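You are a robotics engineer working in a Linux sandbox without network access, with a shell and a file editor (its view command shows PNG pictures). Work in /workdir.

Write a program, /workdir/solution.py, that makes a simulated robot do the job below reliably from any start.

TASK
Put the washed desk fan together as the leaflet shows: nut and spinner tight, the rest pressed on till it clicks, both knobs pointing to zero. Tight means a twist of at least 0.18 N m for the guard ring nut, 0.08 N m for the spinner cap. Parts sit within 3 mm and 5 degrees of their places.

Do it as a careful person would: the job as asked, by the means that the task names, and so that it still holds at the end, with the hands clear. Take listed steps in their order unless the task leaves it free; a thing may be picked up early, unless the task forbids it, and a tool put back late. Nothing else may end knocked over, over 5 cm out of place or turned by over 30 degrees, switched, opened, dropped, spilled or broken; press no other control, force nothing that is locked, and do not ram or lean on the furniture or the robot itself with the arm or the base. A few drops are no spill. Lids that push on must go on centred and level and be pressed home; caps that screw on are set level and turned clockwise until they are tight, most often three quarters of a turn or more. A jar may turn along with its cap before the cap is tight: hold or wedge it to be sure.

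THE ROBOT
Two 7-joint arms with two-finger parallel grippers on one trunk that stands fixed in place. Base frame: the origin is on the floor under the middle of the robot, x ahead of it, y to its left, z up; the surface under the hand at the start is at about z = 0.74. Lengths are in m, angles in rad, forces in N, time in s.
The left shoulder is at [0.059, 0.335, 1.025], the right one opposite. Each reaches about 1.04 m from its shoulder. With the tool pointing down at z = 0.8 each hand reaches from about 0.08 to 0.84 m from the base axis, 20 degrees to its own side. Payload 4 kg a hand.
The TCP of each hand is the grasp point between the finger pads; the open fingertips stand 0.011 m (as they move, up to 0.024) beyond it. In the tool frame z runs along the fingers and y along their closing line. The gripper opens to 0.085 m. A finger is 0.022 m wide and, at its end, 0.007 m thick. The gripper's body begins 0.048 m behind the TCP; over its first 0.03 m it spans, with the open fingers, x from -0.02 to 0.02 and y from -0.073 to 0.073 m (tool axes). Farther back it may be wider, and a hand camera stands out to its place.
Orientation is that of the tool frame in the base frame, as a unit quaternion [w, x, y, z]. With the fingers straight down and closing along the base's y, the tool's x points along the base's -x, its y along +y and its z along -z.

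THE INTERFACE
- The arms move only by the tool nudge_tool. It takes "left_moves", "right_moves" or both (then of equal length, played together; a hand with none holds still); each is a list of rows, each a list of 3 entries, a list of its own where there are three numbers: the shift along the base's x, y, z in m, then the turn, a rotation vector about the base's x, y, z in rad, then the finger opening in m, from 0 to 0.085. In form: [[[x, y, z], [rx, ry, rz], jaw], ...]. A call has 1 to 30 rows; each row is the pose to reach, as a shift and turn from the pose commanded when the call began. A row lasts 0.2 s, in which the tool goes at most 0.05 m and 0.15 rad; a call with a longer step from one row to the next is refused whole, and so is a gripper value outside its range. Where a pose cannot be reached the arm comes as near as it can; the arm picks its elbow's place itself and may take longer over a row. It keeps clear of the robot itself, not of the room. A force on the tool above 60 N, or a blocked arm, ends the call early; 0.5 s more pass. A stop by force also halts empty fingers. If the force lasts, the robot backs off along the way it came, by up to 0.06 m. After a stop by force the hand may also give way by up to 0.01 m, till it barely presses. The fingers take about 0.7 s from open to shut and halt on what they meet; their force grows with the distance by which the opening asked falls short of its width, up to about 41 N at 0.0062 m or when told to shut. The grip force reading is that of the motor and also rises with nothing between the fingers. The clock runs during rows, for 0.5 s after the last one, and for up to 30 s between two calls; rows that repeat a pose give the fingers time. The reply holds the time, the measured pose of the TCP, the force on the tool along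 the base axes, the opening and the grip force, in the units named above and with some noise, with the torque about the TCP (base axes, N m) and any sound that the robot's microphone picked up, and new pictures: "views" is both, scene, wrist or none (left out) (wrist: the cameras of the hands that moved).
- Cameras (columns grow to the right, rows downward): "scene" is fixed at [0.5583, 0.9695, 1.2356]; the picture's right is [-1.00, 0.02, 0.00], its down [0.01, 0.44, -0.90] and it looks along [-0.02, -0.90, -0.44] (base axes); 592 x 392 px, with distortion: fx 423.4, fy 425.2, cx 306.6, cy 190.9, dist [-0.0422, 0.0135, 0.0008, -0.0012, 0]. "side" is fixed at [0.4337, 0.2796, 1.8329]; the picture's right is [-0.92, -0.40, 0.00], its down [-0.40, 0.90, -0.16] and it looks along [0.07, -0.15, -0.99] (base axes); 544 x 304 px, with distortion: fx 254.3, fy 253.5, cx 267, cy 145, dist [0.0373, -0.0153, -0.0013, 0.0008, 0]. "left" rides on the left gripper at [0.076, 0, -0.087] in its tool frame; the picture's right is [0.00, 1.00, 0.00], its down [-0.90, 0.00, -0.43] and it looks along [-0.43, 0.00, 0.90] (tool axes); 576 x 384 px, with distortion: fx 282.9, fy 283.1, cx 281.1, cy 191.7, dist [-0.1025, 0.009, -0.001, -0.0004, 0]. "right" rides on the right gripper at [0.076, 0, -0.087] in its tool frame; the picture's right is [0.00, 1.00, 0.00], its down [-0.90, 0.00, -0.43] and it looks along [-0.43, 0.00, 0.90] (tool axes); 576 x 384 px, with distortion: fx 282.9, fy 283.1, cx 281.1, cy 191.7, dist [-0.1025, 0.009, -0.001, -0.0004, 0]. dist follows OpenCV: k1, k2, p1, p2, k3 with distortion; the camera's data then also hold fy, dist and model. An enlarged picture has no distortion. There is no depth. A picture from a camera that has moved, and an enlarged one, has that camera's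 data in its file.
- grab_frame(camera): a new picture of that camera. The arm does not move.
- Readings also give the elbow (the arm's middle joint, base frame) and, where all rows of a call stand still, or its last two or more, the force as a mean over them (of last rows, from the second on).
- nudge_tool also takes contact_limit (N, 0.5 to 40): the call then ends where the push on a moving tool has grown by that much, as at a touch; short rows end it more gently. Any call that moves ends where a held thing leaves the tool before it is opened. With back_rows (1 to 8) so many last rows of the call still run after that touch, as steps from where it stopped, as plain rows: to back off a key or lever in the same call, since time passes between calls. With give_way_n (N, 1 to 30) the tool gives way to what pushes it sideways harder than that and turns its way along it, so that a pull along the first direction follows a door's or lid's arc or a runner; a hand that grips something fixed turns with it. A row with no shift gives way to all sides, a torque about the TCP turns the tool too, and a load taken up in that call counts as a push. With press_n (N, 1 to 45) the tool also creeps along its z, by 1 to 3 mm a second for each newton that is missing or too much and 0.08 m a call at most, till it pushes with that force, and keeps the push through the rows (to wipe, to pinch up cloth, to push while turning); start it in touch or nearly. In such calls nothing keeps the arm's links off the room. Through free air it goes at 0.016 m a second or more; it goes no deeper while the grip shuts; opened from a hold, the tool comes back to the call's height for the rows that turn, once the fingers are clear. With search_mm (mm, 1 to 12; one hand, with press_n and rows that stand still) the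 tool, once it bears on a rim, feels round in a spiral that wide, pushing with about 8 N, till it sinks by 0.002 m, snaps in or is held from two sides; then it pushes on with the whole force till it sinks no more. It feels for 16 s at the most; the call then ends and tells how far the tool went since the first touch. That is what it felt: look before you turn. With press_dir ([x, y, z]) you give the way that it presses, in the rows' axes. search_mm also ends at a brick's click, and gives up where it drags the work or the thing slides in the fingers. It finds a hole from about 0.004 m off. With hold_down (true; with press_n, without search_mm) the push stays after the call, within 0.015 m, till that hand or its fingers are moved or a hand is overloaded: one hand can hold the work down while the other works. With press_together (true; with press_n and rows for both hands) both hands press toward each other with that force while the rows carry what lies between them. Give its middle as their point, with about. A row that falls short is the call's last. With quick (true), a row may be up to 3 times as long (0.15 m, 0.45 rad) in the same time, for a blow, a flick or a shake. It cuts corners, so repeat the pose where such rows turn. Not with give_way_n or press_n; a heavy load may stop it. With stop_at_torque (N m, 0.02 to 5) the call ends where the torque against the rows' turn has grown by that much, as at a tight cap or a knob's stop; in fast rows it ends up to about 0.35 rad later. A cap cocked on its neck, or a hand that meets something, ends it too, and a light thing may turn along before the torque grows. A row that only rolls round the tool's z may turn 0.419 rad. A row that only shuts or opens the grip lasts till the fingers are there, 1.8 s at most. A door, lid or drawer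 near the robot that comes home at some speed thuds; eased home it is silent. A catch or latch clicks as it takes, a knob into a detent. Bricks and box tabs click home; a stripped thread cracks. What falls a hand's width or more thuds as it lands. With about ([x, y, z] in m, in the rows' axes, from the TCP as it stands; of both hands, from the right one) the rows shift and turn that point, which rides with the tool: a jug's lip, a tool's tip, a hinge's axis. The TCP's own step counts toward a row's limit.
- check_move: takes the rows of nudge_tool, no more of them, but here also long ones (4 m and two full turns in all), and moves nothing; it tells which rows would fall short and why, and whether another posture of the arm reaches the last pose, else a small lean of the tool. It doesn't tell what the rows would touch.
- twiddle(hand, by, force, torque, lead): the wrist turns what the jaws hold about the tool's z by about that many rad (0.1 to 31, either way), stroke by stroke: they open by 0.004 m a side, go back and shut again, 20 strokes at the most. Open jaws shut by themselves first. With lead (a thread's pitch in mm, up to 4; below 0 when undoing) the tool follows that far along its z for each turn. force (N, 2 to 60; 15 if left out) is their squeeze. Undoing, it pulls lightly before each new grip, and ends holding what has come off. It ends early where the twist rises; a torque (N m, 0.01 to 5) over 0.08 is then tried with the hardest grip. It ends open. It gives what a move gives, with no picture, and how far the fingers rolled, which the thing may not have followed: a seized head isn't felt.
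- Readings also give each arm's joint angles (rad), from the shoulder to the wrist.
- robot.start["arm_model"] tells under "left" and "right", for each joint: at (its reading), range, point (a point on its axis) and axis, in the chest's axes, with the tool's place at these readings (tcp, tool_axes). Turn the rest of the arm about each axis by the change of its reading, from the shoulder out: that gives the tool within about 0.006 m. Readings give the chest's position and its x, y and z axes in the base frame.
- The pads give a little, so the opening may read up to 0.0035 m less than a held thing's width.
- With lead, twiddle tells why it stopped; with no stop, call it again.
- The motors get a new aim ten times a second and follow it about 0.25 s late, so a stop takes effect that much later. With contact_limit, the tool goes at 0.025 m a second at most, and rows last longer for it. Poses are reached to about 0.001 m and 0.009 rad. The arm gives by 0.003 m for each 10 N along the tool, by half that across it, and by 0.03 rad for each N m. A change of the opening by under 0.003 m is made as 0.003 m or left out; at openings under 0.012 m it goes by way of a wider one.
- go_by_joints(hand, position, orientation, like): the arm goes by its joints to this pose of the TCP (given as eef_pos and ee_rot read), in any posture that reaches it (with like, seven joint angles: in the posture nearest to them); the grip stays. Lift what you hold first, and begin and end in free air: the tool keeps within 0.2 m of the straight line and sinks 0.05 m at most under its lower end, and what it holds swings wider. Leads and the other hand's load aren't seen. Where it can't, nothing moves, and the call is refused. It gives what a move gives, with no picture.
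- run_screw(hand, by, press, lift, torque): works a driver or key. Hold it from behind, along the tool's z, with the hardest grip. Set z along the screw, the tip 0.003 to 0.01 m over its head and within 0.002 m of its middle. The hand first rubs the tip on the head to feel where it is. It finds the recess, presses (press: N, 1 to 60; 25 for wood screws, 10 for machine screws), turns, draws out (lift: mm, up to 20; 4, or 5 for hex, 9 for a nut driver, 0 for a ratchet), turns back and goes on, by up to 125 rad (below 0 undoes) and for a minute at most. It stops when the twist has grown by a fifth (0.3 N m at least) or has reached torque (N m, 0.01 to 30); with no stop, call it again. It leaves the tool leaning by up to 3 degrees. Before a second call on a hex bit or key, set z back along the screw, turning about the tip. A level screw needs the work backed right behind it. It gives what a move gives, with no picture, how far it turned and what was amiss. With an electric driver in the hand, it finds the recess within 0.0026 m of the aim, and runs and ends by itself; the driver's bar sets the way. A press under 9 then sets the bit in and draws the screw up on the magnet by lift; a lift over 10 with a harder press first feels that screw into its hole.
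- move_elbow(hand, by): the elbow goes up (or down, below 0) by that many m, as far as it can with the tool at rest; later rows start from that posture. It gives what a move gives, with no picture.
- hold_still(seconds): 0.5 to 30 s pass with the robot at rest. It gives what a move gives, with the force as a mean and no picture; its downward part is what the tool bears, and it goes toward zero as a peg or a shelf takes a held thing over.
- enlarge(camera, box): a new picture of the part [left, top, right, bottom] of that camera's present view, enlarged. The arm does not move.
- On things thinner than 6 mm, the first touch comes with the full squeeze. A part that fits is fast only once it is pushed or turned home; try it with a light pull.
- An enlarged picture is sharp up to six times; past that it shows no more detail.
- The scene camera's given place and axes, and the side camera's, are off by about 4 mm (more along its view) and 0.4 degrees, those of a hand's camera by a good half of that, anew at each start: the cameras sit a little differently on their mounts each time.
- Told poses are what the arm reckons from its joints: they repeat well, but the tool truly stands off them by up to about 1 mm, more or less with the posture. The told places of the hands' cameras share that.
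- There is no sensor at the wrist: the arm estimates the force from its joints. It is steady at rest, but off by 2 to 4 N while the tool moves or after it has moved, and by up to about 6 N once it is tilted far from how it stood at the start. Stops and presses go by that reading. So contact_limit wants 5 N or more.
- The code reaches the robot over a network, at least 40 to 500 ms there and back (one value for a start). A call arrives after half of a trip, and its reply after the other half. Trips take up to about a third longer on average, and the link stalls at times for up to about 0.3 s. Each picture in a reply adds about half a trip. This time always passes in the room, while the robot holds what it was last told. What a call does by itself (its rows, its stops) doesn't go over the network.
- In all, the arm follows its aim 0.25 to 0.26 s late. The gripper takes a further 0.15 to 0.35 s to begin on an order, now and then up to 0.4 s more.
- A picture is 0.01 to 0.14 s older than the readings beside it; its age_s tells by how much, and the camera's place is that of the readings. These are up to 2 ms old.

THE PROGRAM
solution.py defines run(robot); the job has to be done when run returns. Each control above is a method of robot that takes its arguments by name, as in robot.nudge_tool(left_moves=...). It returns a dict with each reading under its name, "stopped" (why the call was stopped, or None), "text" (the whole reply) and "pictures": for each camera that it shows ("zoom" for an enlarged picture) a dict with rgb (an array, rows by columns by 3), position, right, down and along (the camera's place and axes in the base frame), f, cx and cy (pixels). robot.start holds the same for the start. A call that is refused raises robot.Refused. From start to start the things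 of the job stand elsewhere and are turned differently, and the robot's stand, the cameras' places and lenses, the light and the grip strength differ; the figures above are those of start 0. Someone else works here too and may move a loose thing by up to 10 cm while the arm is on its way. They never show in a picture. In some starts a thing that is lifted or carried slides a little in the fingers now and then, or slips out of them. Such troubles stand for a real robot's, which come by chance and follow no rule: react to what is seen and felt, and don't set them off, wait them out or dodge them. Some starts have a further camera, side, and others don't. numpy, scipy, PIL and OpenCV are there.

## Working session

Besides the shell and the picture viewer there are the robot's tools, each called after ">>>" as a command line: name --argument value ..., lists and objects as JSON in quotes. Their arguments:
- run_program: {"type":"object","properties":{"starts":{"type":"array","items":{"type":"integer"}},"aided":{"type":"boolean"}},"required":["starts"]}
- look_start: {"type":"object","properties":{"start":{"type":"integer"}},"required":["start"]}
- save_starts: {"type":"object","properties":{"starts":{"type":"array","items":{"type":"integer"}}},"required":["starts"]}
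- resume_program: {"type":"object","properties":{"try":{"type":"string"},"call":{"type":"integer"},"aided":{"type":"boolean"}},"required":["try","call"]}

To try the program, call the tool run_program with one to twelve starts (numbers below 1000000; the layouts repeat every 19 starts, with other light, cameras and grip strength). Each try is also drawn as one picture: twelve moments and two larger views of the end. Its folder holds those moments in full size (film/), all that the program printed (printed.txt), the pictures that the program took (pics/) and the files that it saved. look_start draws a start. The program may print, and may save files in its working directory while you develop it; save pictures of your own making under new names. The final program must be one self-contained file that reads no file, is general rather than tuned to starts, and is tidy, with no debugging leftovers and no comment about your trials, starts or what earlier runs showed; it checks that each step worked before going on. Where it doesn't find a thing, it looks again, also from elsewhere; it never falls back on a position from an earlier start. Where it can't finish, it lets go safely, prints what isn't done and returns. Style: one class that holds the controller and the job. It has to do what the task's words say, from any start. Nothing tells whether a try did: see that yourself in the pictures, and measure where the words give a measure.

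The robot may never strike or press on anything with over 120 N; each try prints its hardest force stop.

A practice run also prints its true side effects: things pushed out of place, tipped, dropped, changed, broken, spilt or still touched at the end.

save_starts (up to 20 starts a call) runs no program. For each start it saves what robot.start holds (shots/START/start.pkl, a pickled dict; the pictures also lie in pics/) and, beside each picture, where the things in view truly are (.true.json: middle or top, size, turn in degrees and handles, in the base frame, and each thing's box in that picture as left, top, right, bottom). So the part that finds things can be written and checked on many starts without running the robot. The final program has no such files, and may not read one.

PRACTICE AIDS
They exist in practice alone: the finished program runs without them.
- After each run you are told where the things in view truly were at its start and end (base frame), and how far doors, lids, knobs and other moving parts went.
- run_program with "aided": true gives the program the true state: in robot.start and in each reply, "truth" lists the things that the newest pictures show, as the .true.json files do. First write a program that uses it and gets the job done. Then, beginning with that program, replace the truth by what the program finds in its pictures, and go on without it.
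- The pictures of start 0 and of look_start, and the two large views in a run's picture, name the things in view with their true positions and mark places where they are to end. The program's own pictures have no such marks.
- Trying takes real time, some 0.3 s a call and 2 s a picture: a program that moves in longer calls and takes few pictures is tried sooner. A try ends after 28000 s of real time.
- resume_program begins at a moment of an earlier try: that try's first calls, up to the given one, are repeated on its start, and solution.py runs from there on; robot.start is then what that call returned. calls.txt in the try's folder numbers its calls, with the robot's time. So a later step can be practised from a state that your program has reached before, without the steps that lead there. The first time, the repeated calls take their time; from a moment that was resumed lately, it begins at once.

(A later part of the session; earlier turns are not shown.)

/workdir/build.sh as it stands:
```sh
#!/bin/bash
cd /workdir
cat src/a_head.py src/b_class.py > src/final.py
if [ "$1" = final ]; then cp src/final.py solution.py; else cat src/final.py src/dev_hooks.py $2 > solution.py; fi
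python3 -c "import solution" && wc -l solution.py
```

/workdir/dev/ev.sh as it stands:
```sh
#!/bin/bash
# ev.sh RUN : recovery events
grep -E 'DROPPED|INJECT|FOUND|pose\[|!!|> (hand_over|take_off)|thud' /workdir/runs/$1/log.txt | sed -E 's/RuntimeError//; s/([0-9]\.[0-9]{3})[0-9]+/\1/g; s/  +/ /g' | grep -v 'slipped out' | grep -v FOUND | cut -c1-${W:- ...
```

>>> run_program --starts '[7055,36,44,86,87,88,89,90]'

```text
start 7055: the program ran to its end; ended at 1086 s after 477 calls; force stops 0; side effects: none; picture: runs/033_start7055/film.png
truly, at the start (base frame, m): desk fan base middle [0.586, 0.151, 0.835], turned 100.0 degrees; rear fan guard middle [0.59, 0.452, 0.762], turned -179.0 degrees; fan rotor middle [0.434, -0.098, 0.758], turned -158.0 degrees; speed knob middle [0.406, 0.523, 0.752], turned -163.0 degrees; timer knob middle [0.567, 0.309, 0.752], turned 169.0 degrees; guard ring nut middle [0.483, 0.343, 0.751], turned -89.0 degrees; spinner cap middle [0.647, -0.033, 0.752], turned -89.0 degrees; front fan guard middle [0.577, -0.172, 0.771], turned -88.0 degrees; hub cover middle [0.396, 0.34, 0.753], turned -100.0 degrees; fan drying tray middle [0.527, 0.419, 0.745], turned -89.0 degrees; fan drying tray middle [0.515, -0.143, 0.745], turned -88.0 degrees; green toddler t-shirt middle [0.55, 0.719, 0.762], its own corners (two of the hem, then the upper outer ends) [[0.596, 0.663, 0.756], [0.564, 0.666, 0.741], [0.579, 0.723, 0.741], [0.446, 0.666, 0.741]], the middle of its top edge [0.534, 0.754, 0.744], 23% lying open; desk fan leaflet middle [0.864, 0.235, 0.873], turned -79.0 degrees
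truly, at the end (base frame, m): desk fan base middle [0.583, 0.145, 0.835], turned 96.0 degrees; rear fan guard middle [0.554, 0.143, 0.888], turned 147.0 degrees; fan rotor middle [0.554, 0.142, 0.906], turned -145.0 degrees; speed knob middle [0.651, 0.112, 0.779], turned 95.0 degrees; timer knob middle [0.643, 0.191, 0.779], turned 95.0 degrees; guard ring nut middle [0.554, 0.142, 0.88], turned -139.0 degrees; spinner cap middle [0.554, 0.142, 0.928], turned -71.0 degrees; front fan guard middle [0.554, 0.143, 0.928], turned -58.0 degrees; hub cover middle [0.554, 0.143, 0.957], turned -128.0 degrees; fan drying tray middle [0.527, 0.419, 0.745], turned -89.0 degrees; green toddler t-shirt middle [0.55, 0.719, 0.762], its own corners (two of the hem, then the upper outer ends) [[0.596, 0.663, 0.756], [0.564, 0.666, 0.741], [0.579, 0.723, 0.741], [0.446, 0.666, 0.741]], the middle of its top edge [0.534, 0.754, 0.744], 23% lying open
truly, parts that move: red gift box right front ear turns from 90 (shut) to 0 (open) degrees: -0 at the start, -0 to -0 on the way, -0 at the end
The fan is assembled.

start 36: the program ran to its end; ended at 1081 s after 513 calls; force stops 0; side effects: none; picture: runs/033_start36/film.png
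truly, at the start (base frame, m): desk fan base middle [0.607, -0.022, 0.835], turned -88.0 degrees; rear fan guard middle [0.636, 0.326, 0.762], turned 178.0 degrees; fan rotor middle [0.5, -0.257, 0.758], turned -166.0 degrees; speed knob middle [0.464, 0.384, 0.752], turned -166.0 degrees; timer knob middle [0.634, 0.125, 0.748], turned -166.0 degrees; guard ring nut middle [0.574, 0.204, 0.751], turned -89.0 degrees; spinner cap middle [0.449, -0.406, 0.752], turned -20.0 degrees; front fan guard middle [0.632, -0.351, 0.771], turned -96.0 degrees; hub cover middle [0.454, 0.318, 0.753], turned -98.0 degrees; fan drying tray middle [0.575, -0.314, 0.745], turned -96.0 degrees; fan drying tray middle [0.572, 0.296, 0.745], turned -92.0 degrees
truly, at the end (base frame, m): desk fan base middle [0.608, -0.019, 0.835], turned -92.0 degrees; rear fan guard middle [0.638, -0.02, 0.888], turned 173.0 degrees; fan rotor middle [0.639, -0.02, 0.906], turned -142.0 degrees; speed knob middle [0.546, 0.023, 0.779], turned -92.0 degrees; timer knob middle [0.543, -0.057, 0.779], turned -92.0 degrees; guard ring nut middle [0.638, -0.02, 0.88], turned -61.0 degrees; spinner cap middle [0.638, -0.02, 0.928], turned 110.0 degrees; front fan guard middle [0.638, -0.02, 0.928], turned -68.0 degrees; hub cover middle [0.638, -0.02, 0.957], turned -129.0 degrees; green toddler t-shirt middle [0.599, 0.57, 0.762], its own corners (two of the hem, then the upper outer ends) [[0.645, 0.514, 0.756], [0.613, 0.517, 0.741], [0.628, 0.573, 0.741], [0.496, 0.516, 0.741]], the middle of its top edge [0.584, 0.604, 0.744], 23% lying open; fan drying tray middle [0.575, -0.314, 0.745], turned -96.0 degrees; fan drying tray middle [0.572, 0.296, 0.745], turned -92.0 degrees
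Trouble: the front guard slipped out of the fingers.
The fan is assembled.

start 44: the program ran to its end; ended at 1105 s after 485 calls; force stops 0; side effects: none; picture: runs/033_start44/film.png
truly, at the start (base frame, m): desk fan base middle [0.586, 0.151, 0.835], turned 100.0 degrees; rear fan guard middle [0.59, 0.452, 0.762], turned -179.0 degrees; fan rotor middle [0.434, -0.098, 0.758], turned -158.0 degrees; speed knob middle [0.406, 0.523, 0.752], turned -163.0 degrees; timer knob middle [0.567, 0.309, 0.752], turned 169.0 degrees; guard ring nut middle [0.483, 0.343, 0.751], turned -89.0 degrees; spinner cap middle [0.647, -0.033, 0.752], turned -89.0 degrees; front fan guard middle [0.577, -0.172, 0.771], turned -88.0 degrees; hub cover middle [0.396, 0.34, 0.753], turned -100.0 degrees; fan drying tray middle [0.527, 0.419, 0.745], turned -89.0 degrees; fan drying tray middle [0.515, -0.143, 0.745], turned -88.0 degrees
truly, at the end (base frame, m): desk fan base middle [0.585, 0.15, 0.835], turned 97.0 degrees; rear fan guard middle [0.555, 0.147, 0.888], turned 149.0 degrees; fan rotor middle [0.555, 0.147, 0.906], turned -144.0 degrees; speed knob middle [0.653, 0.118, 0.779], turned 97.0 degrees; timer knob middle [0.643, 0.197, 0.779], turned 96.0 degrees; guard ring nut middle [0.555, 0.146, 0.88], turned -133.0 degrees; spinner cap middle [0.555, 0.146, 0.928], turned -70.0 degrees; front fan guard middle [0.555, 0.147, 0.928], turned -59.0 degrees; hub cover middle [0.555, 0.147, 0.957], turned -128.0 degrees; fan drying tray middle [0.527, 0.419, 0.745], turned -89.0 degrees; green toddler t-shirt middle [0.55, 0.719, 0.762], its own corners (two of the hem, then the upper outer ends) [[0.596, 0.663, 0.756], [0.564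, 0.666, 0.741], [0.579, 0.723, 0.741], [0.446, 0.666, 0.741]], the middle of its top edge [0.534, 0.754, 0.744], 23% lying open
Trouble: the fingers did not close on the ring nut.
The fan is assembled.

start 86: the program ran to its end; ended at 1056 s after 475 calls; force stops 0; side effects: none; picture: runs/033_start86/film.png
truly, at the start (base frame, m): desk fan base middle [0.601, 0.031, 0.835], turned 91.0 degrees; rear fan guard middle [0.632, 0.368, 0.762], turned 178.0 degrees; fan rotor middle [0.494, -0.207, 0.758], turned -164.0 degrees; speed knob middle [0.516, 0.418, 0.752], turned -67.0 degrees; timer knob middle [0.512, 0.25, 0.752], turned 73.0 degrees; guard ring nut middle [0.53, 0.165, 0.747], turned 178.0 degrees; spinner cap middle [0.494, -0.35, 0.752], turned -145.0 degrees; front fan guard middle [0.63, -0.294, 0.771], turned -94.0 degrees; hub cover middle [0.45, 0.307, 0.753], turned -9.0 degrees; fan drying tray middle [0.571, -0.259, 0.745], turned -94.0 degrees; fan drying tray middle [0.568, 0.338, 0.745], turned -92.0 degrees
truly, at the end (base frame, m): desk fan base middle [0.598, 0.027, 0.835], turned 89.0 degrees; rear fan guard middle [0.567, 0.028, 0.888], turned 147.0 degrees; fan rotor middle [0.568, 0.028, 0.906], turned -153.0 degrees; speed knob middle [0.661, -0.014, 0.779], turned 89.0 degrees; timer knob middle [0.663, 0.066, 0.779], turned 88.0 degrees; spinner cap middle [0.568, 0.028, 0.928], turned -169.0 degrees; front fan guard middle [0.567, 0.028, 0.928], turned -67.0 degrees; hub cover middle [0.567, 0.028, 0.957], turned -38.0 degrees; fan drying tray middle [0.568, 0.338, 0.745], turned -92.0 degrees; green toddler t-shirt middle [0.6, 0.619, 0.762], its own corners (two of the hem, then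 the upper outer ends) [[0.645, 0.563, 0.756], [0.614, 0.566, 0.741], [0.629, 0.623, 0.741], [0.496, 0.566, 0.741]], the middle of its top edge [0.584, 0.654, 0.744], 23% lying open; fan drying tray middle [0.571, -0.259, 0.745], turned -94.0 degrees
truly, parts that move: red gift box right front ear turns from 90 (shut) to 0 (open) degrees: -0 at the start, -0 to -0 on the way, -0 at the end; red gift box front wall turns from 90 (shut) to 0 (open) degrees: 0 at the start, 0 to 0 on the way, 0 at the end
The fan is assembled.

start 87: the program ran to its end; ended at 1154 s after 476 calls; force stops 0; side effects: none; picture: runs/033_start87/film.png
truly, at the start (base frame, m): desk fan base middle [0.586, -0.024, 0.835], turned -90.0 degrees; rear fan guard middle [0.592, 0.247, 0.762], turned 174.0 degrees; fan rotor middle [0.481, -0.266, 0.758], turned 178.0 degrees; speed knob middle [0.389, 0.246, 0.752], turned 101.0 degrees; timer knob middle [0.513, 0.133, 0.752], turned 139.0 degrees; guard ring nut middle [0.603, 0.111, 0.751], turned -26.0 degrees; spinner cap middle [0.427, -0.397, 0.752], turned 155.0 degrees; front fan guard middle [0.583, -0.391, 0.771], turned -112.0 degrees; hub cover middle [0.391, 0.129, 0.753], turned -17.0 degrees; fan drying tray middle [0.537, -0.34, 0.745], turned -112.0 degrees; fan drying tray middle [0.526, 0.221, 0.745], turned -96.0 degrees
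truly, at the end (base frame, m): desk fan base middle [0.589, -0.02, 0.835], turned -95.0 degrees; rear fan guard middle [0.618, -0.024, 0.888], turned 125.0 degrees; fan rotor middle [0.618, -0.023, 0.906], turned -172.0 degrees; speed knob middle [0.528, 0.025, 0.779], turned -94.0 degrees; timer knob middle [0.521, -0.055, 0.779], turned -95.0 degrees; guard ring nut middle [0.619, -0.023, 0.88], turned -40.0 degrees; spinner cap middle [0.619, -0.023, 0.928], turned -160.0 degrees; front fan guard middle [0.618, -0.024, 0.928], turned -83.0 degrees; hub cover middle [0.618, -0.024, 0.957], turned -17.0 degrees; green toddler t-shirt middle [0.55, 0.519, 0.762], its own corners (two of the hem, then the upper outer ends) [[0.595, 0.463, 0.756], [0.563, 0.466, 0.741], [0.578, 0.523, 0.741], [0.446, 0.466, 0.741]], the middle of its top edge [0.534, 0.554, 0.744], 23% lying open; fan drying tray middle [0.537, -0.34, 0.745], turned -112.0 degrees; fan drying tray middle [0.526, 0.221, 0.745], turned -96.0 degrees
The fan is assembled.

start 88: the program ran to its end; ended at 1215 s after 535 calls; force stops 0; side effects: none; picture: runs/033_start88/film.png
truly, at the start (base frame, m): desk fan base middle [0.581, 0.07, 0.835], turned -108.0 degrees; rear fan guard middle [0.585, 0.363, 0.762], turned 180.0 degrees; fan rotor middle [0.445, -0.151, 0.758], turned -170.0 degrees; speed knob middle [0.418, 0.224, 0.752], turned -104.0 degrees; timer knob middle [0.471, 0.254, 0.752], turned 147.0 degrees; guard ring nut middle [0.638, 0.229, 0.751], turned -87.0 degrees; spinner cap middle [0.395, -0.262, 0.752], turned -100.0 degrees; front fan guard middle [0.57, -0.253, 0.771], turned -100.0 degrees; hub cover middle [0.385, 0.313, 0.753], turned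 144.0 degrees; fan drying tray middle [0.522, 0.33, 0.745], turned -90.0 degrees; fan drying tray middle [0.515, -0.212, 0.745], turned -100.0 degrees
truly, at the end (base frame, m): desk fan base middle [0.581, 0.069, 0.835], turned -109.0 degrees; rear fan guard middle [0.61, 0.06, 0.888], turned 153.0 degrees; fan rotor middle [0.61, 0.06, 0.906], turned -163.0 degrees; speed knob middle [0.534, 0.128, 0.779], turned -108.0 degrees; timer knob middle [0.508, 0.052, 0.779], turned -109.0 degrees; guard ring nut middle [0.61, 0.06, 0.88], turned 146.0 degrees; spinner cap middle [0.61, 0.06, 0.928], turned -55.0 degrees; front fan guard middle [0.61, 0.06, 0.928], turned -71.0 degrees; hub cover middle [0.61, 0.06, 0.957], turned 128.0 degrees; fan drying tray middle [0.522, 0.33, 0.745], turned -90.0 degrees; green toddler t-shirt middle [0.55, 0.619, 0.762], its own corners (two of the hem, then the upper outer ends) [[0.595, 0.563, 0.756], [0.564, 0.566, 0.741], [0.579, 0.623, 0.741], [0.446, 0.566, 0.741]], the middle of its top edge [0.534, 0.654, 0.744], 23% lying open; fan drying tray middle [0.515, -0.212, 0.745], turned -100.0 degrees
Trouble: the hub cover slipped out of the fingers.
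The fan is assembled.

start 89: the program ran to its end; ended at 981 s after 477 calls; force stops 0; side effects: none; picture: runs/033_start89/film.png
truly, at the start (base frame, m): desk fan base middle [0.658, -0.016, 0.835], turned -90.0 degrees; rear fan guard middle [0.675, 0.326, 0.762], turned -33.0 degrees; fan rotor middle [0.537, -0.263, 0.758], turned -151.0 degrees; speed knob middle [0.51, 0.371, 0.752], turned -114.0 degrees; timer knob middle [0.577, 0.179, 0.752], turned -111.0 degrees; guard ring nut middle [0.622, 0.118, 0.747], turned 95.0 degrees; spinner cap middle [0.507, -0.405, 0.752], turned 156.0 degrees; front fan guard middle [0.689, -0.319, 0.771], turned -81.0 degrees; hub cover middle [0.507, 0.21, 0.753], turned -90.0 degrees; fan drying tray middle [0.624, -0.298, 0.745], turned -81.0 degrees; fan drying tray middle [0.622, 0.28, 0.745], turned -90.0 degrees
truly, at the end (base frame, m): desk fan base middle [0.602, -0.025, 0.835], turned -90.0 degrees; rear fan guard middle [0.632, -0.024, 0.888], turned -35.0 degrees; fan rotor middle [0.633, -0.024, 0.906], turned -136.0 degrees; speed knob middle [0.538, 0.015, 0.779], turned -89.0 degrees; timer knob middle [0.539, -0.065, 0.779], turned -89.0 degrees; guard ring nut middle [0.632, -0.024, 0.88], turned -27.0 degrees; spinner cap middle [0.632, -0.024, 0.928], turned -180.0 degrees; front fan guard middle [0.632, -0.024, 0.928], turned -53.0 degrees; hub cover middle [0.632, -0.024, 0.957], turned -105.0 degrees; green toddler t-shirt middle [0.65, 0.569, 0.762], its own corners (two of the hem, then the upper outer ends) [[0.695, 0.513, 0.756], [0.664, 0.516, 0.741], [0.678, 0.573, 0.741], [0.546, 0.516, 0.741]], the middle of its top edge [0.634, 0.604, 0.744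], 23% lying open; fan drying tray middle [0.624, -0.298, 0.745], turned -81.0 degrees; fan drying tray middle [0.622, 0.28, 0.745], turned -90.0 degrees
The fan is assembled.

start 90: the program ran to its end; ended at 994 s after 493 calls; force stops 0; side effects: none; picture: runs/033_start90/film.png
truly, at the start (base frame, m): desk fan base middle [0.657, 0.071, 0.835], turned 87.0 degrees; rear fan guard middle [0.688, 0.421, 0.762], turned 178.0 degrees; fan rotor middle [0.552, -0.127, 0.758], turned -170.0 degrees; speed knob middle [0.512, 0.468, 0.752], turned 128.0 degrees; timer knob middle [0.558, 0.222, 0.748], turned 95.0 degrees; guard ring nut middle [0.552, 0.356, 0.751], turned 95.0 degrees; spinner cap middle [0.533, -0.269, 0.752], turned -178.0 degrees; front fan guard middle [0.677, -0.229, 0.771], turned -100.0 degrees; hub cover middle [0.488, 0.288, 0.753], turned 8.0 degrees; fan drying tray middle [0.622, -0.188, 0.745], turned -100.0 degrees
truly, at the end (base frame, m): desk fan base middle [0.616, 0.07, 0.835], turned 85.0 degrees; rear fan guard middle [0.586, 0.072, 0.888], turned 148.0 degrees; fan rotor middle [0.586, 0.073, 0.906], turned -157.0 degrees; speed knob middle [0.676, 0.025, 0.779], turned 85.0 degrees; timer knob middle [0.683, 0.105, 0.779], turned 85.0 degrees; guard ring nut middle [0.586, 0.072, 0.88], turned 62.0 degrees; spinner cap middle [0.586, 0.072, 0.928], turned 169.0 degrees; front fan guard middle [0.586, 0.072, 0.928], turned -71.0 degrees; hub cover middle [0.586, 0.072, 0.957], turned -6.0 degrees; fan drying tray middle [0.624, 0.39, 0.745], turned -92.0 degrees
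truly, parts that move: red gift box right front ear turns from 90 (shut) to 0 (open) degrees: -0 at the start, -0 to -0 on the way, -0 at the end; red gift box front wall turns from 90 (shut) to 0 (open) degrees: 0 at the start, 0 to 0 on the way, 0 at the end
The fan is assembled.
```

```bash
cd /workdir && for r in 7055 36 87 89; do echo "== $r"; awk '/> screw/{p=1} /> fit /{p=0} p' runs/033_start$r/log.txt | grep -E "> screw|fingers rolled|> tighten|\*\*\*" | sed -E 's/ q \[[^]]*\]//' | cut -c1-330; done; echo; awk '/> tighten/{p=1} /> inspect/{p=0} p' runs/033_start7055/log.txt | cut -c1-130
```

```text
== 7055
 436.9 #245 > screw ring nut
 502.3 #254       . left [0.5547 0.1438 0.9034] F [1.6, -1.7, -0.4] Tz 0.07 gap 0.0676 {'by': 11.0, 'force': 15, 'lead': 1.0, 'torque': 0.2} {'fingers rolled': 10.996, 'strokes': 5} 
 566.9 #263       . left [0.5544 0.1436 0.9019] F [1.5, -0.7, -1.0] Tz -0.01 gap 0.0673 {'by': 11.0, 'force': 15, 'lead': 1.0, 'torque': 0.2} {'fingers rolled': 10.996, 'strokes': 5} 
 631.3 #272       . left [0.5537 0.1433 0.9001] F [0.9, -1.1, 0.4] Tz -0.01 gap 0.0673 {'by': 11.0, 'force': 15, 'lead': 1.0, 'torque': 0.2} {'fingers rolled': 10.996, 'strokes': 5} 
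 676.2 #281       . left [0.5529 0.142  0.8993] F [0.5, -0.5, -1.2] Tz 0.1 gap 0.0667 {'by': 4.711111843077553, 'force': 15, 'lead': 1.0, 'torque': 0.2} {'fingers rolled': 4.154, 'strokes': 4} STOP the twist at the wrist rose to the torque asked for
 676.2 #281 > tighten left
 796.8 #358 > screw spinner
 866.5 #369       . left [0.5532 0.1424 0.9482] F [2.1, -0.6, 1.6] Tz -0.12 gap 0.0415 {'by': 11.0, 'force': 15, 'lead': 1.0, 'torque': 0.125} {'fingers rolled': 10.996, 'strokes': 5} 
 923.2 #378       . left [0.5532 0.1422 0.9484] F [0.9, 0.3, -0.4] Tz 0.02 gap 0.0415 {'by': 7.853555921538076, 'force': 15, 'lead': 1.0, 'torque': 0.125} {'fingers rolled': 7.295, 'strokes': 5} STOP the twist at the wrist rose to the torque asked for
== 36
 405.3 #249 > screw ring nut
 466.9 #257       . left [ 0.637  -0.0202  0.9031] F [0.7, 0.1, 0.0] Tz -0.06 gap 0.0663 {'by': 11.0, 'force': 15, 'lead': 1.0, 'torque': 0.2} {'fingers rolled': 10.996, 'strokes': 5} 
 530.8 #266       . left [ 0.6383 -0.0206  0.9023] F [1.3, 0.3, 1.0] Tz -0.05 gap 0.0663 {'by': 11.0, 'force': 15, 'lead': 1.0, 'torque': 0.2} {'fingers rolled': 10.996, 'strokes': 5} 
 594.6 #275       . left [ 0.6381 -0.0193  0.8995] F [1.2, 0.5, 0.3] Tz -0.05 gap 0.0663 {'by': 11.0, 'force': 15, 'lead': 1.0, 'torque': 0.2} {'fingers rolled': 10.996, 'strokes': 5} 
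 629.8 #284       . left [ 0.6383 -0.0199  0.8986] F [0.7, 0.0, 1.2] Tz -0.09 gap 0.0663 {'by': 4.711111843077553, 'force': 15, 'lead': 1.0, 'torque': 0.2} {'fingers rolled': 4.712, 'strokes': 3} 
 629.8 #284 > tighten left
 740.3 #361 > screw spinner
 798.2 #369       . right [ 0.6379 -0.0204  0.9481] F [0.6, -0.9, -0.4] Tz 0.2 gap 0.0409 {'by': 11.0, 'force': 15, 'lead': 1.0, 'torque': 0.125} {'fingers rolled': 10.996, 'strokes': 5} 
 854.0 #378       . right [ 0.6385 -0.0198  0.9475] F [1.7, -0.2, -2.2] Tz -0.03 gap 0.04 {'by': 7.853555921538076, 'force': 15, 'lead': 1.0, 'torque': 0.125} {'fingers rolled': 7.191, 'strokes': 5} STOP the twist at the wrist rose to the torque asked for
== 87
 503.3 #251 > screw ring nut
 568.8 #259       . left [ 0.6169 -0.0234  0.9013] F [1.8, -0.2, 0.8] Tz -0.02 gap 0.0672 {'by': 11.0, 'force': 15, 'lead': 1.0, 'torque': 0.2} {'fingers rolled': 10.996, 'strokes': 5} 
 634.3 #268       . left [ 0.6185 -0.023   0.8993] F [2.4, 2.1, -1.4] Tz 0.06 gap 0.0675 {'by': 11.0, 'force': 15, 'lead': 1.0, 'torque': 0.2} {'fingers rolled': 10.996, 'strokes': 5} 
 701.0 #277       . left [ 0.6186 -0.0225  0.8986] F [2.2, -0.2, 1.8] Tz 0.07 gap 0.0672 {'by': 11.0, 'force': 15, 'lead': 1.0, 'torque': 0.2} {'fingers rolled': 10.996, 'strokes': 5} 
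 738.9 #286       . left [ 0.6181 -0.0231  0.8981] F [2.7, 1.4, 1.8] Tz 0.16 gap 0.0672 {'by': 4.711111843077553, 'force': 15, 'lead': 1.0, 'torque': 0.2} {'fingers rolled': 4.712, 'strokes': 3} 
 738.9 #286 > tighten left
 869.1 #362 > screw spinner
 929.4 #370       . right [ 0.6187 -0.0234  0.9482] F [1.4, 0.2, 1.2] Tz 0.05 gap 0.0403 {'by': 11.0, 'force': 15, 'lead': 1.0, 'torque': 0.125} {'fingers rolled': 10.996, 'strokes': 5} 
 987.7 #379       . right [ 0.6191 -0.0231  0.9472] F [0.7, -0.7, 2.4] Tz 0.07 gap 0.0403 {'by': 7.853555921538076, 'force': 15, 'lead': 1.0, 'torque': 0.125} {'fingers rolled': 7.208, 'strokes': 5} STOP the twist at the wrist rose to the torque asked for
== 89
 396.0 #252 > screw ring nut
 455.7 #260       . left [ 0.6308 -0.0244  0.9031] F [-0.8, 0.8, -0.2] Tz 0.11 gap 0.0664 {'by': 11.0, 'force': 15, 'lead': 1.0, 'torque': 0.2} {'fingers rolled': 10.996, 'strokes': 5} 
 520.0 #269       . left [ 0.6316 -0.0234  0.8999] F [-0.1, 0.8, -1.0] Tz -0.02 gap 0.0664 {'by': 11.0, 'force': 15, 'lead': 1.0, 'torque': 0.2} {'fingers rolled': 10.996, 'strokes': 5} 
 583.5 #278       . left [ 0.6315 -0.0236  0.8999] F [-1.4, 0.5, 0.0] Tz -0.06 gap 0.0664 {'by': 11.0, 'force': 15, 'lead': 1.0, 'torque': 0.2} {'fingers rolled': 10.996, 'strokes': 5} 
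 626.9 #287       . left [ 0.6312 -0.0239  0.8985] F [-0.3, 1.3, -0.1] Tz 0.03 gap 0.0664 {'by': 4.711111843077553, 'force': 15, 'lead': 1.0, 'torque': 0.2} {'fingers rolled': 4.102, 'strokes': 4} STOP the twist at the wrist rose to the torque asked for
 626.9 #287 > tighten left
 729.3 #362 > screw spinner
 787.1 #370       . right [ 0.6327 -0.0239  0.9487] F [-0.6, 1.3, 0.2] Tz -0.03 gap 0.0412 {'by': 11.0, 'force': 15, 'lead': 1.0, 'torque': 0.125} {'fingers rolled': 10.996, 'strokes': 5} 
 843.0 #379       . right [ 0.6331 -0.0241  0.9476] F [-0.1, -2.0, 0.2] Tz 0.08 gap 0.0407 {'by': 7.853555921538076, 'force': 15, 'lead': 1.0, 'torque': 0.125} {'fingers rolled': 7.208, 'strokes': 5} STOP the twist at the wrist rose to the torque asked for

 676.2 #281 > tighten left
 678.1 #282       . left [0.5534 0.142  0.9001] F [1.9, 0.2, 0.2] Tz -0.02 gap 0.0663 q [-0.1  1.4  0.1  1.1 -0. ]   
 680.2 #283       . left [0.5541 0.1428 0.9005] F [2.7, 1.1, 2.8] Tz -0.25 gap 0.045 q [-0.1  1.4  0.1  1.1 -0. ]   
 681.7 #284       . left [0.5542 0.1427 0.9004] F [0.8, 1.6, 7.7] Tz 0.15 gap 0.045 q [-0.1  1.4  0.1  1.1 -0. ]   
 683.2 #285       . left [0.5542 0.1427 0.9004] F [0.2, 1.8, 9.7] Tz 0.13 gap 0.045 q [-0.1  1.4  0.1  1.1 -0. ]   
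 684.7 #286       . left [0.5542 0.1427 0.9004] F [-1.1, 1.1, 11.4] Tz 0.17 gap 0.045 q [-0.1  1.4  0.1  1.1 -0. ]   
 686.2 #287       . left [0.5542 0.1426 0.9002] F [-1.4, -0.7, 9.2] Tz 0.24 gap 0.045 q [-0.1  1.4  0.1  1.1  0. ]   
 687.7 #288       . left [0.5542 0.1426 0.9001] F [-1.6, 1.1, 9.7] Tz 0.57 gap 0.045 q [-0.1  1.4  0.1  1.1  0.1]   
 689.2 #289       . left [0.5542 0.1425 0.9   ] F [-2.7, 0.8, 10.9] Tz 0.18 gap 0.045 q [-0.2  1.4  0.1  1.1  0.1]   
 690.7 #290       . left [0.5541 0.1426 0.8999] F [-1.9, 0.3, 9.2] Tz 0.82 gap 0.045 q [-0.2  1.4  0.1  1.1  0.1]   
 692.2 #291       . left [0.5545 0.1417 0.8998] F [3.3, 0.3, 2.8] Tz -0.18 gap 0.045 q [-0.2  1.4  0.1  1.1  0.1]   
 693.5 #292       . left [0.5533 0.142  0.8986] F [1.7, -1.2, -1.2] Tz 0.07 gap 0.0577 q [-0.2  1.4  0.1  1.1  0.1]   
 695.0 #293       . left [0.5533 0.142  0.9392] F [2.6, -0.7, -0.5] Tz -0.13 gap 0.0577 q [-0.2  1.4  0.1  1.2  0.2]   
```

```bash
cd /workdir && for r in 36 88; do echo "== $r"; grep -n -B8 -A3 'slipped out' runs/033_start$r/log.txt | cut -c1-220; dev/ev.sh 033_start$r; done
```

```text
== 36
495- 866.2 #389     fit[65] pick front guard [ 0.6316 -0.3511  0.7974] d [-0.   0.1 -1.6] share 0.96
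496- 867.8 #390       . right [ 0.6297 -0.3507  0.8694] F [1.7, -0.8, -0.7] Tz -0.05 gap 0.0601 q [ 0.   1.5 -0.   0.8  0.1]   
497- 869.0 #391       . right [ 0.6282 -0.3512  0.8633] F [2.3, -0.7, -0.3] Tz 0.13 gap 0.0601 q [ 0.   1.5 -0.   0.8  0.1]   
498- 871.8 #392       . right [ 0.6291 -0.3512  0.8194] F [2.3, 0.0, 0.2] Tz 0.16 gap 0.0601 q [ 0.   1.5 -0.   0.7  0.1] {'contact_limit': 10}  
499- 873.0 #393       . right [ 0.6292 -0.3514  0.8164] F [1.9, 0.0, -0.2] Tz -0.03 gap 0.0601 q [ 0.   1.5 -0.   0.7  0.1] {'contact_limit': 10}  
500- 874.2 #394       . right [ 0.6285 -0.3509  0.8134] F [0.9, 0.5, -0.2] Tz 0.18 gap 0.0601 q [ 0.   1.5 -0.   0.7  0.1] {'contact_limit': 10}  
501- 876.1 #395       . right [ 0.6286 -0.351   0.8137] F [1.1, 0.4, -0.2] Tz 0.16 gap 0.0477 q [ 0.   1.5 -0.   0.7  0.1]   
502- 877.8 #396       . right [ 0.6289 -0.3513  0.8635] F [0.5, -0.3, -1.2] Tz 0.2 gap 0.0369 q [ 0.   1.5 -0.   0.8  0.1]   STOP stopped in row 5 (right hand): the held thing left the tool; the commanded pose is now the
503: 877.8 #396 !! pick RuntimeError('the front guard slipped out of the fingers')
504- 877.8 #396 > recover
505- 879.6 #397       . right [ 0.6288 -0.3512  0.8634] F [0.5, -0.3, -1.1] Tz 0.2 gap 0.0487 q [ 0.   1.5 -0.   0.8  0.1]   
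506- 881.7 #398       . right [ 0.6137 -0.3518  0.9629] F [0.7, -1.3, -0.2] Tz -0.05 gap 0.0487 q [ 0.   1.4 -0.   1.   0.1]   
 911.8 #412 pose[67] guess [ 0.632 -0.352 0.784] -> [ 0.631 -0.351 0.770] tilt 0 share 0.95
== 88
531- 957.4 #422     fit[72] pick hub cover [0.3859 0.3129 0.7613] d [ 0.  -0.5 -0.7] share 1.00
532- 959.3 #423       . left [0.3861 0.3126 0.8389] F [-0.4, 0.7, -0.5] Tz -0.17 gap 0.0601 q [ 0.   2.2 -0.   0.6 -0. ]   
533- 960.6 #424       . left [0.3853 0.3129 0.8242] F [0.6, 1.2, 1.3] Tz 0.02 gap 0.0601 q [ 0.   2.2 -0.   0.5 -0. ]   
534- 963.5 #425       . left [0.3866 0.313  0.7809] F [0.7, 0.7, 0.8] Tz -0.07 gap 0.0601 q [ 0.   2.2 -0.   0.4 -0. ] {'contact_limit': 10}  
535- 964.8 #426       . left [0.3856 0.3128 0.7767] F [1.2, 1.2, 0.9] Tz 0.02 gap 0.0601 q [ 0.   2.2 -0.   0.3 -0. ] {'contact_limit': 10}  
536- 966.1 #427       . left [0.3859 0.3126 0.7745] F [0.4, 0.9, 0.6] Tz -0.01 gap 0.0601 q [ 0.   2.2 -0.   0.3 -0. ] {'contact_limit': 10}  
537- 968.0 #428       . left [0.3859 0.3127 0.7748] F [1.1, 0.3, 0.5] Tz -0.1 gap 0.0473 q [ 0.   2.2 -0.   0.3 -0. ]   
538- 969.6 #429       . left [0.3859 0.313  0.824 ] F [1.9, 0.7, -1.5] Tz -0.11 gap 0.0348 q [ 0.   2.2 -0.   0.5 -0. ]   STOP stopped in row 5 (left hand): the held thing left the tool; the commanded pose is now the mea
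539: 969.6 #429 !! pick RuntimeError('the hub cover slipped out of the fingers')
540- 969.6 #429 > recover
541- 971.3 #430       . left [0.386  0.3129 0.8241] F [2.0, 0.6, -1.5] Tz -0.11 gap 0.0468 q [ 0.   2.2 -0.   0.5 -0. ]   
542- 973.4 #431       . left [0.3861 0.312  0.9241] F [0.2, 1.3, -1.8] Tz 0.02 gap 0.0468 q [ 0.   2.1  0.   0.9 -0.1]   
1005.9 #445 pose[74] guess [0.378 0.306 0.754] -> [0.377 0.305 0.755] tilt 18 share 0.94
1108.9 #479 pose[76] guess [0.6 0.282 0.754] -> [0.599 0.280 0.751] tilt 1 share 0.92
```

```bash
cd /workdir && ./build.sh final && cp solution.py dev/final_v2.py && grep -nE "open\(|pickle|truth|DEV|start [0-9]" solution.py; awk 'length>120' solution.py | wc -l
```

```text
1474 solution.py
0
```

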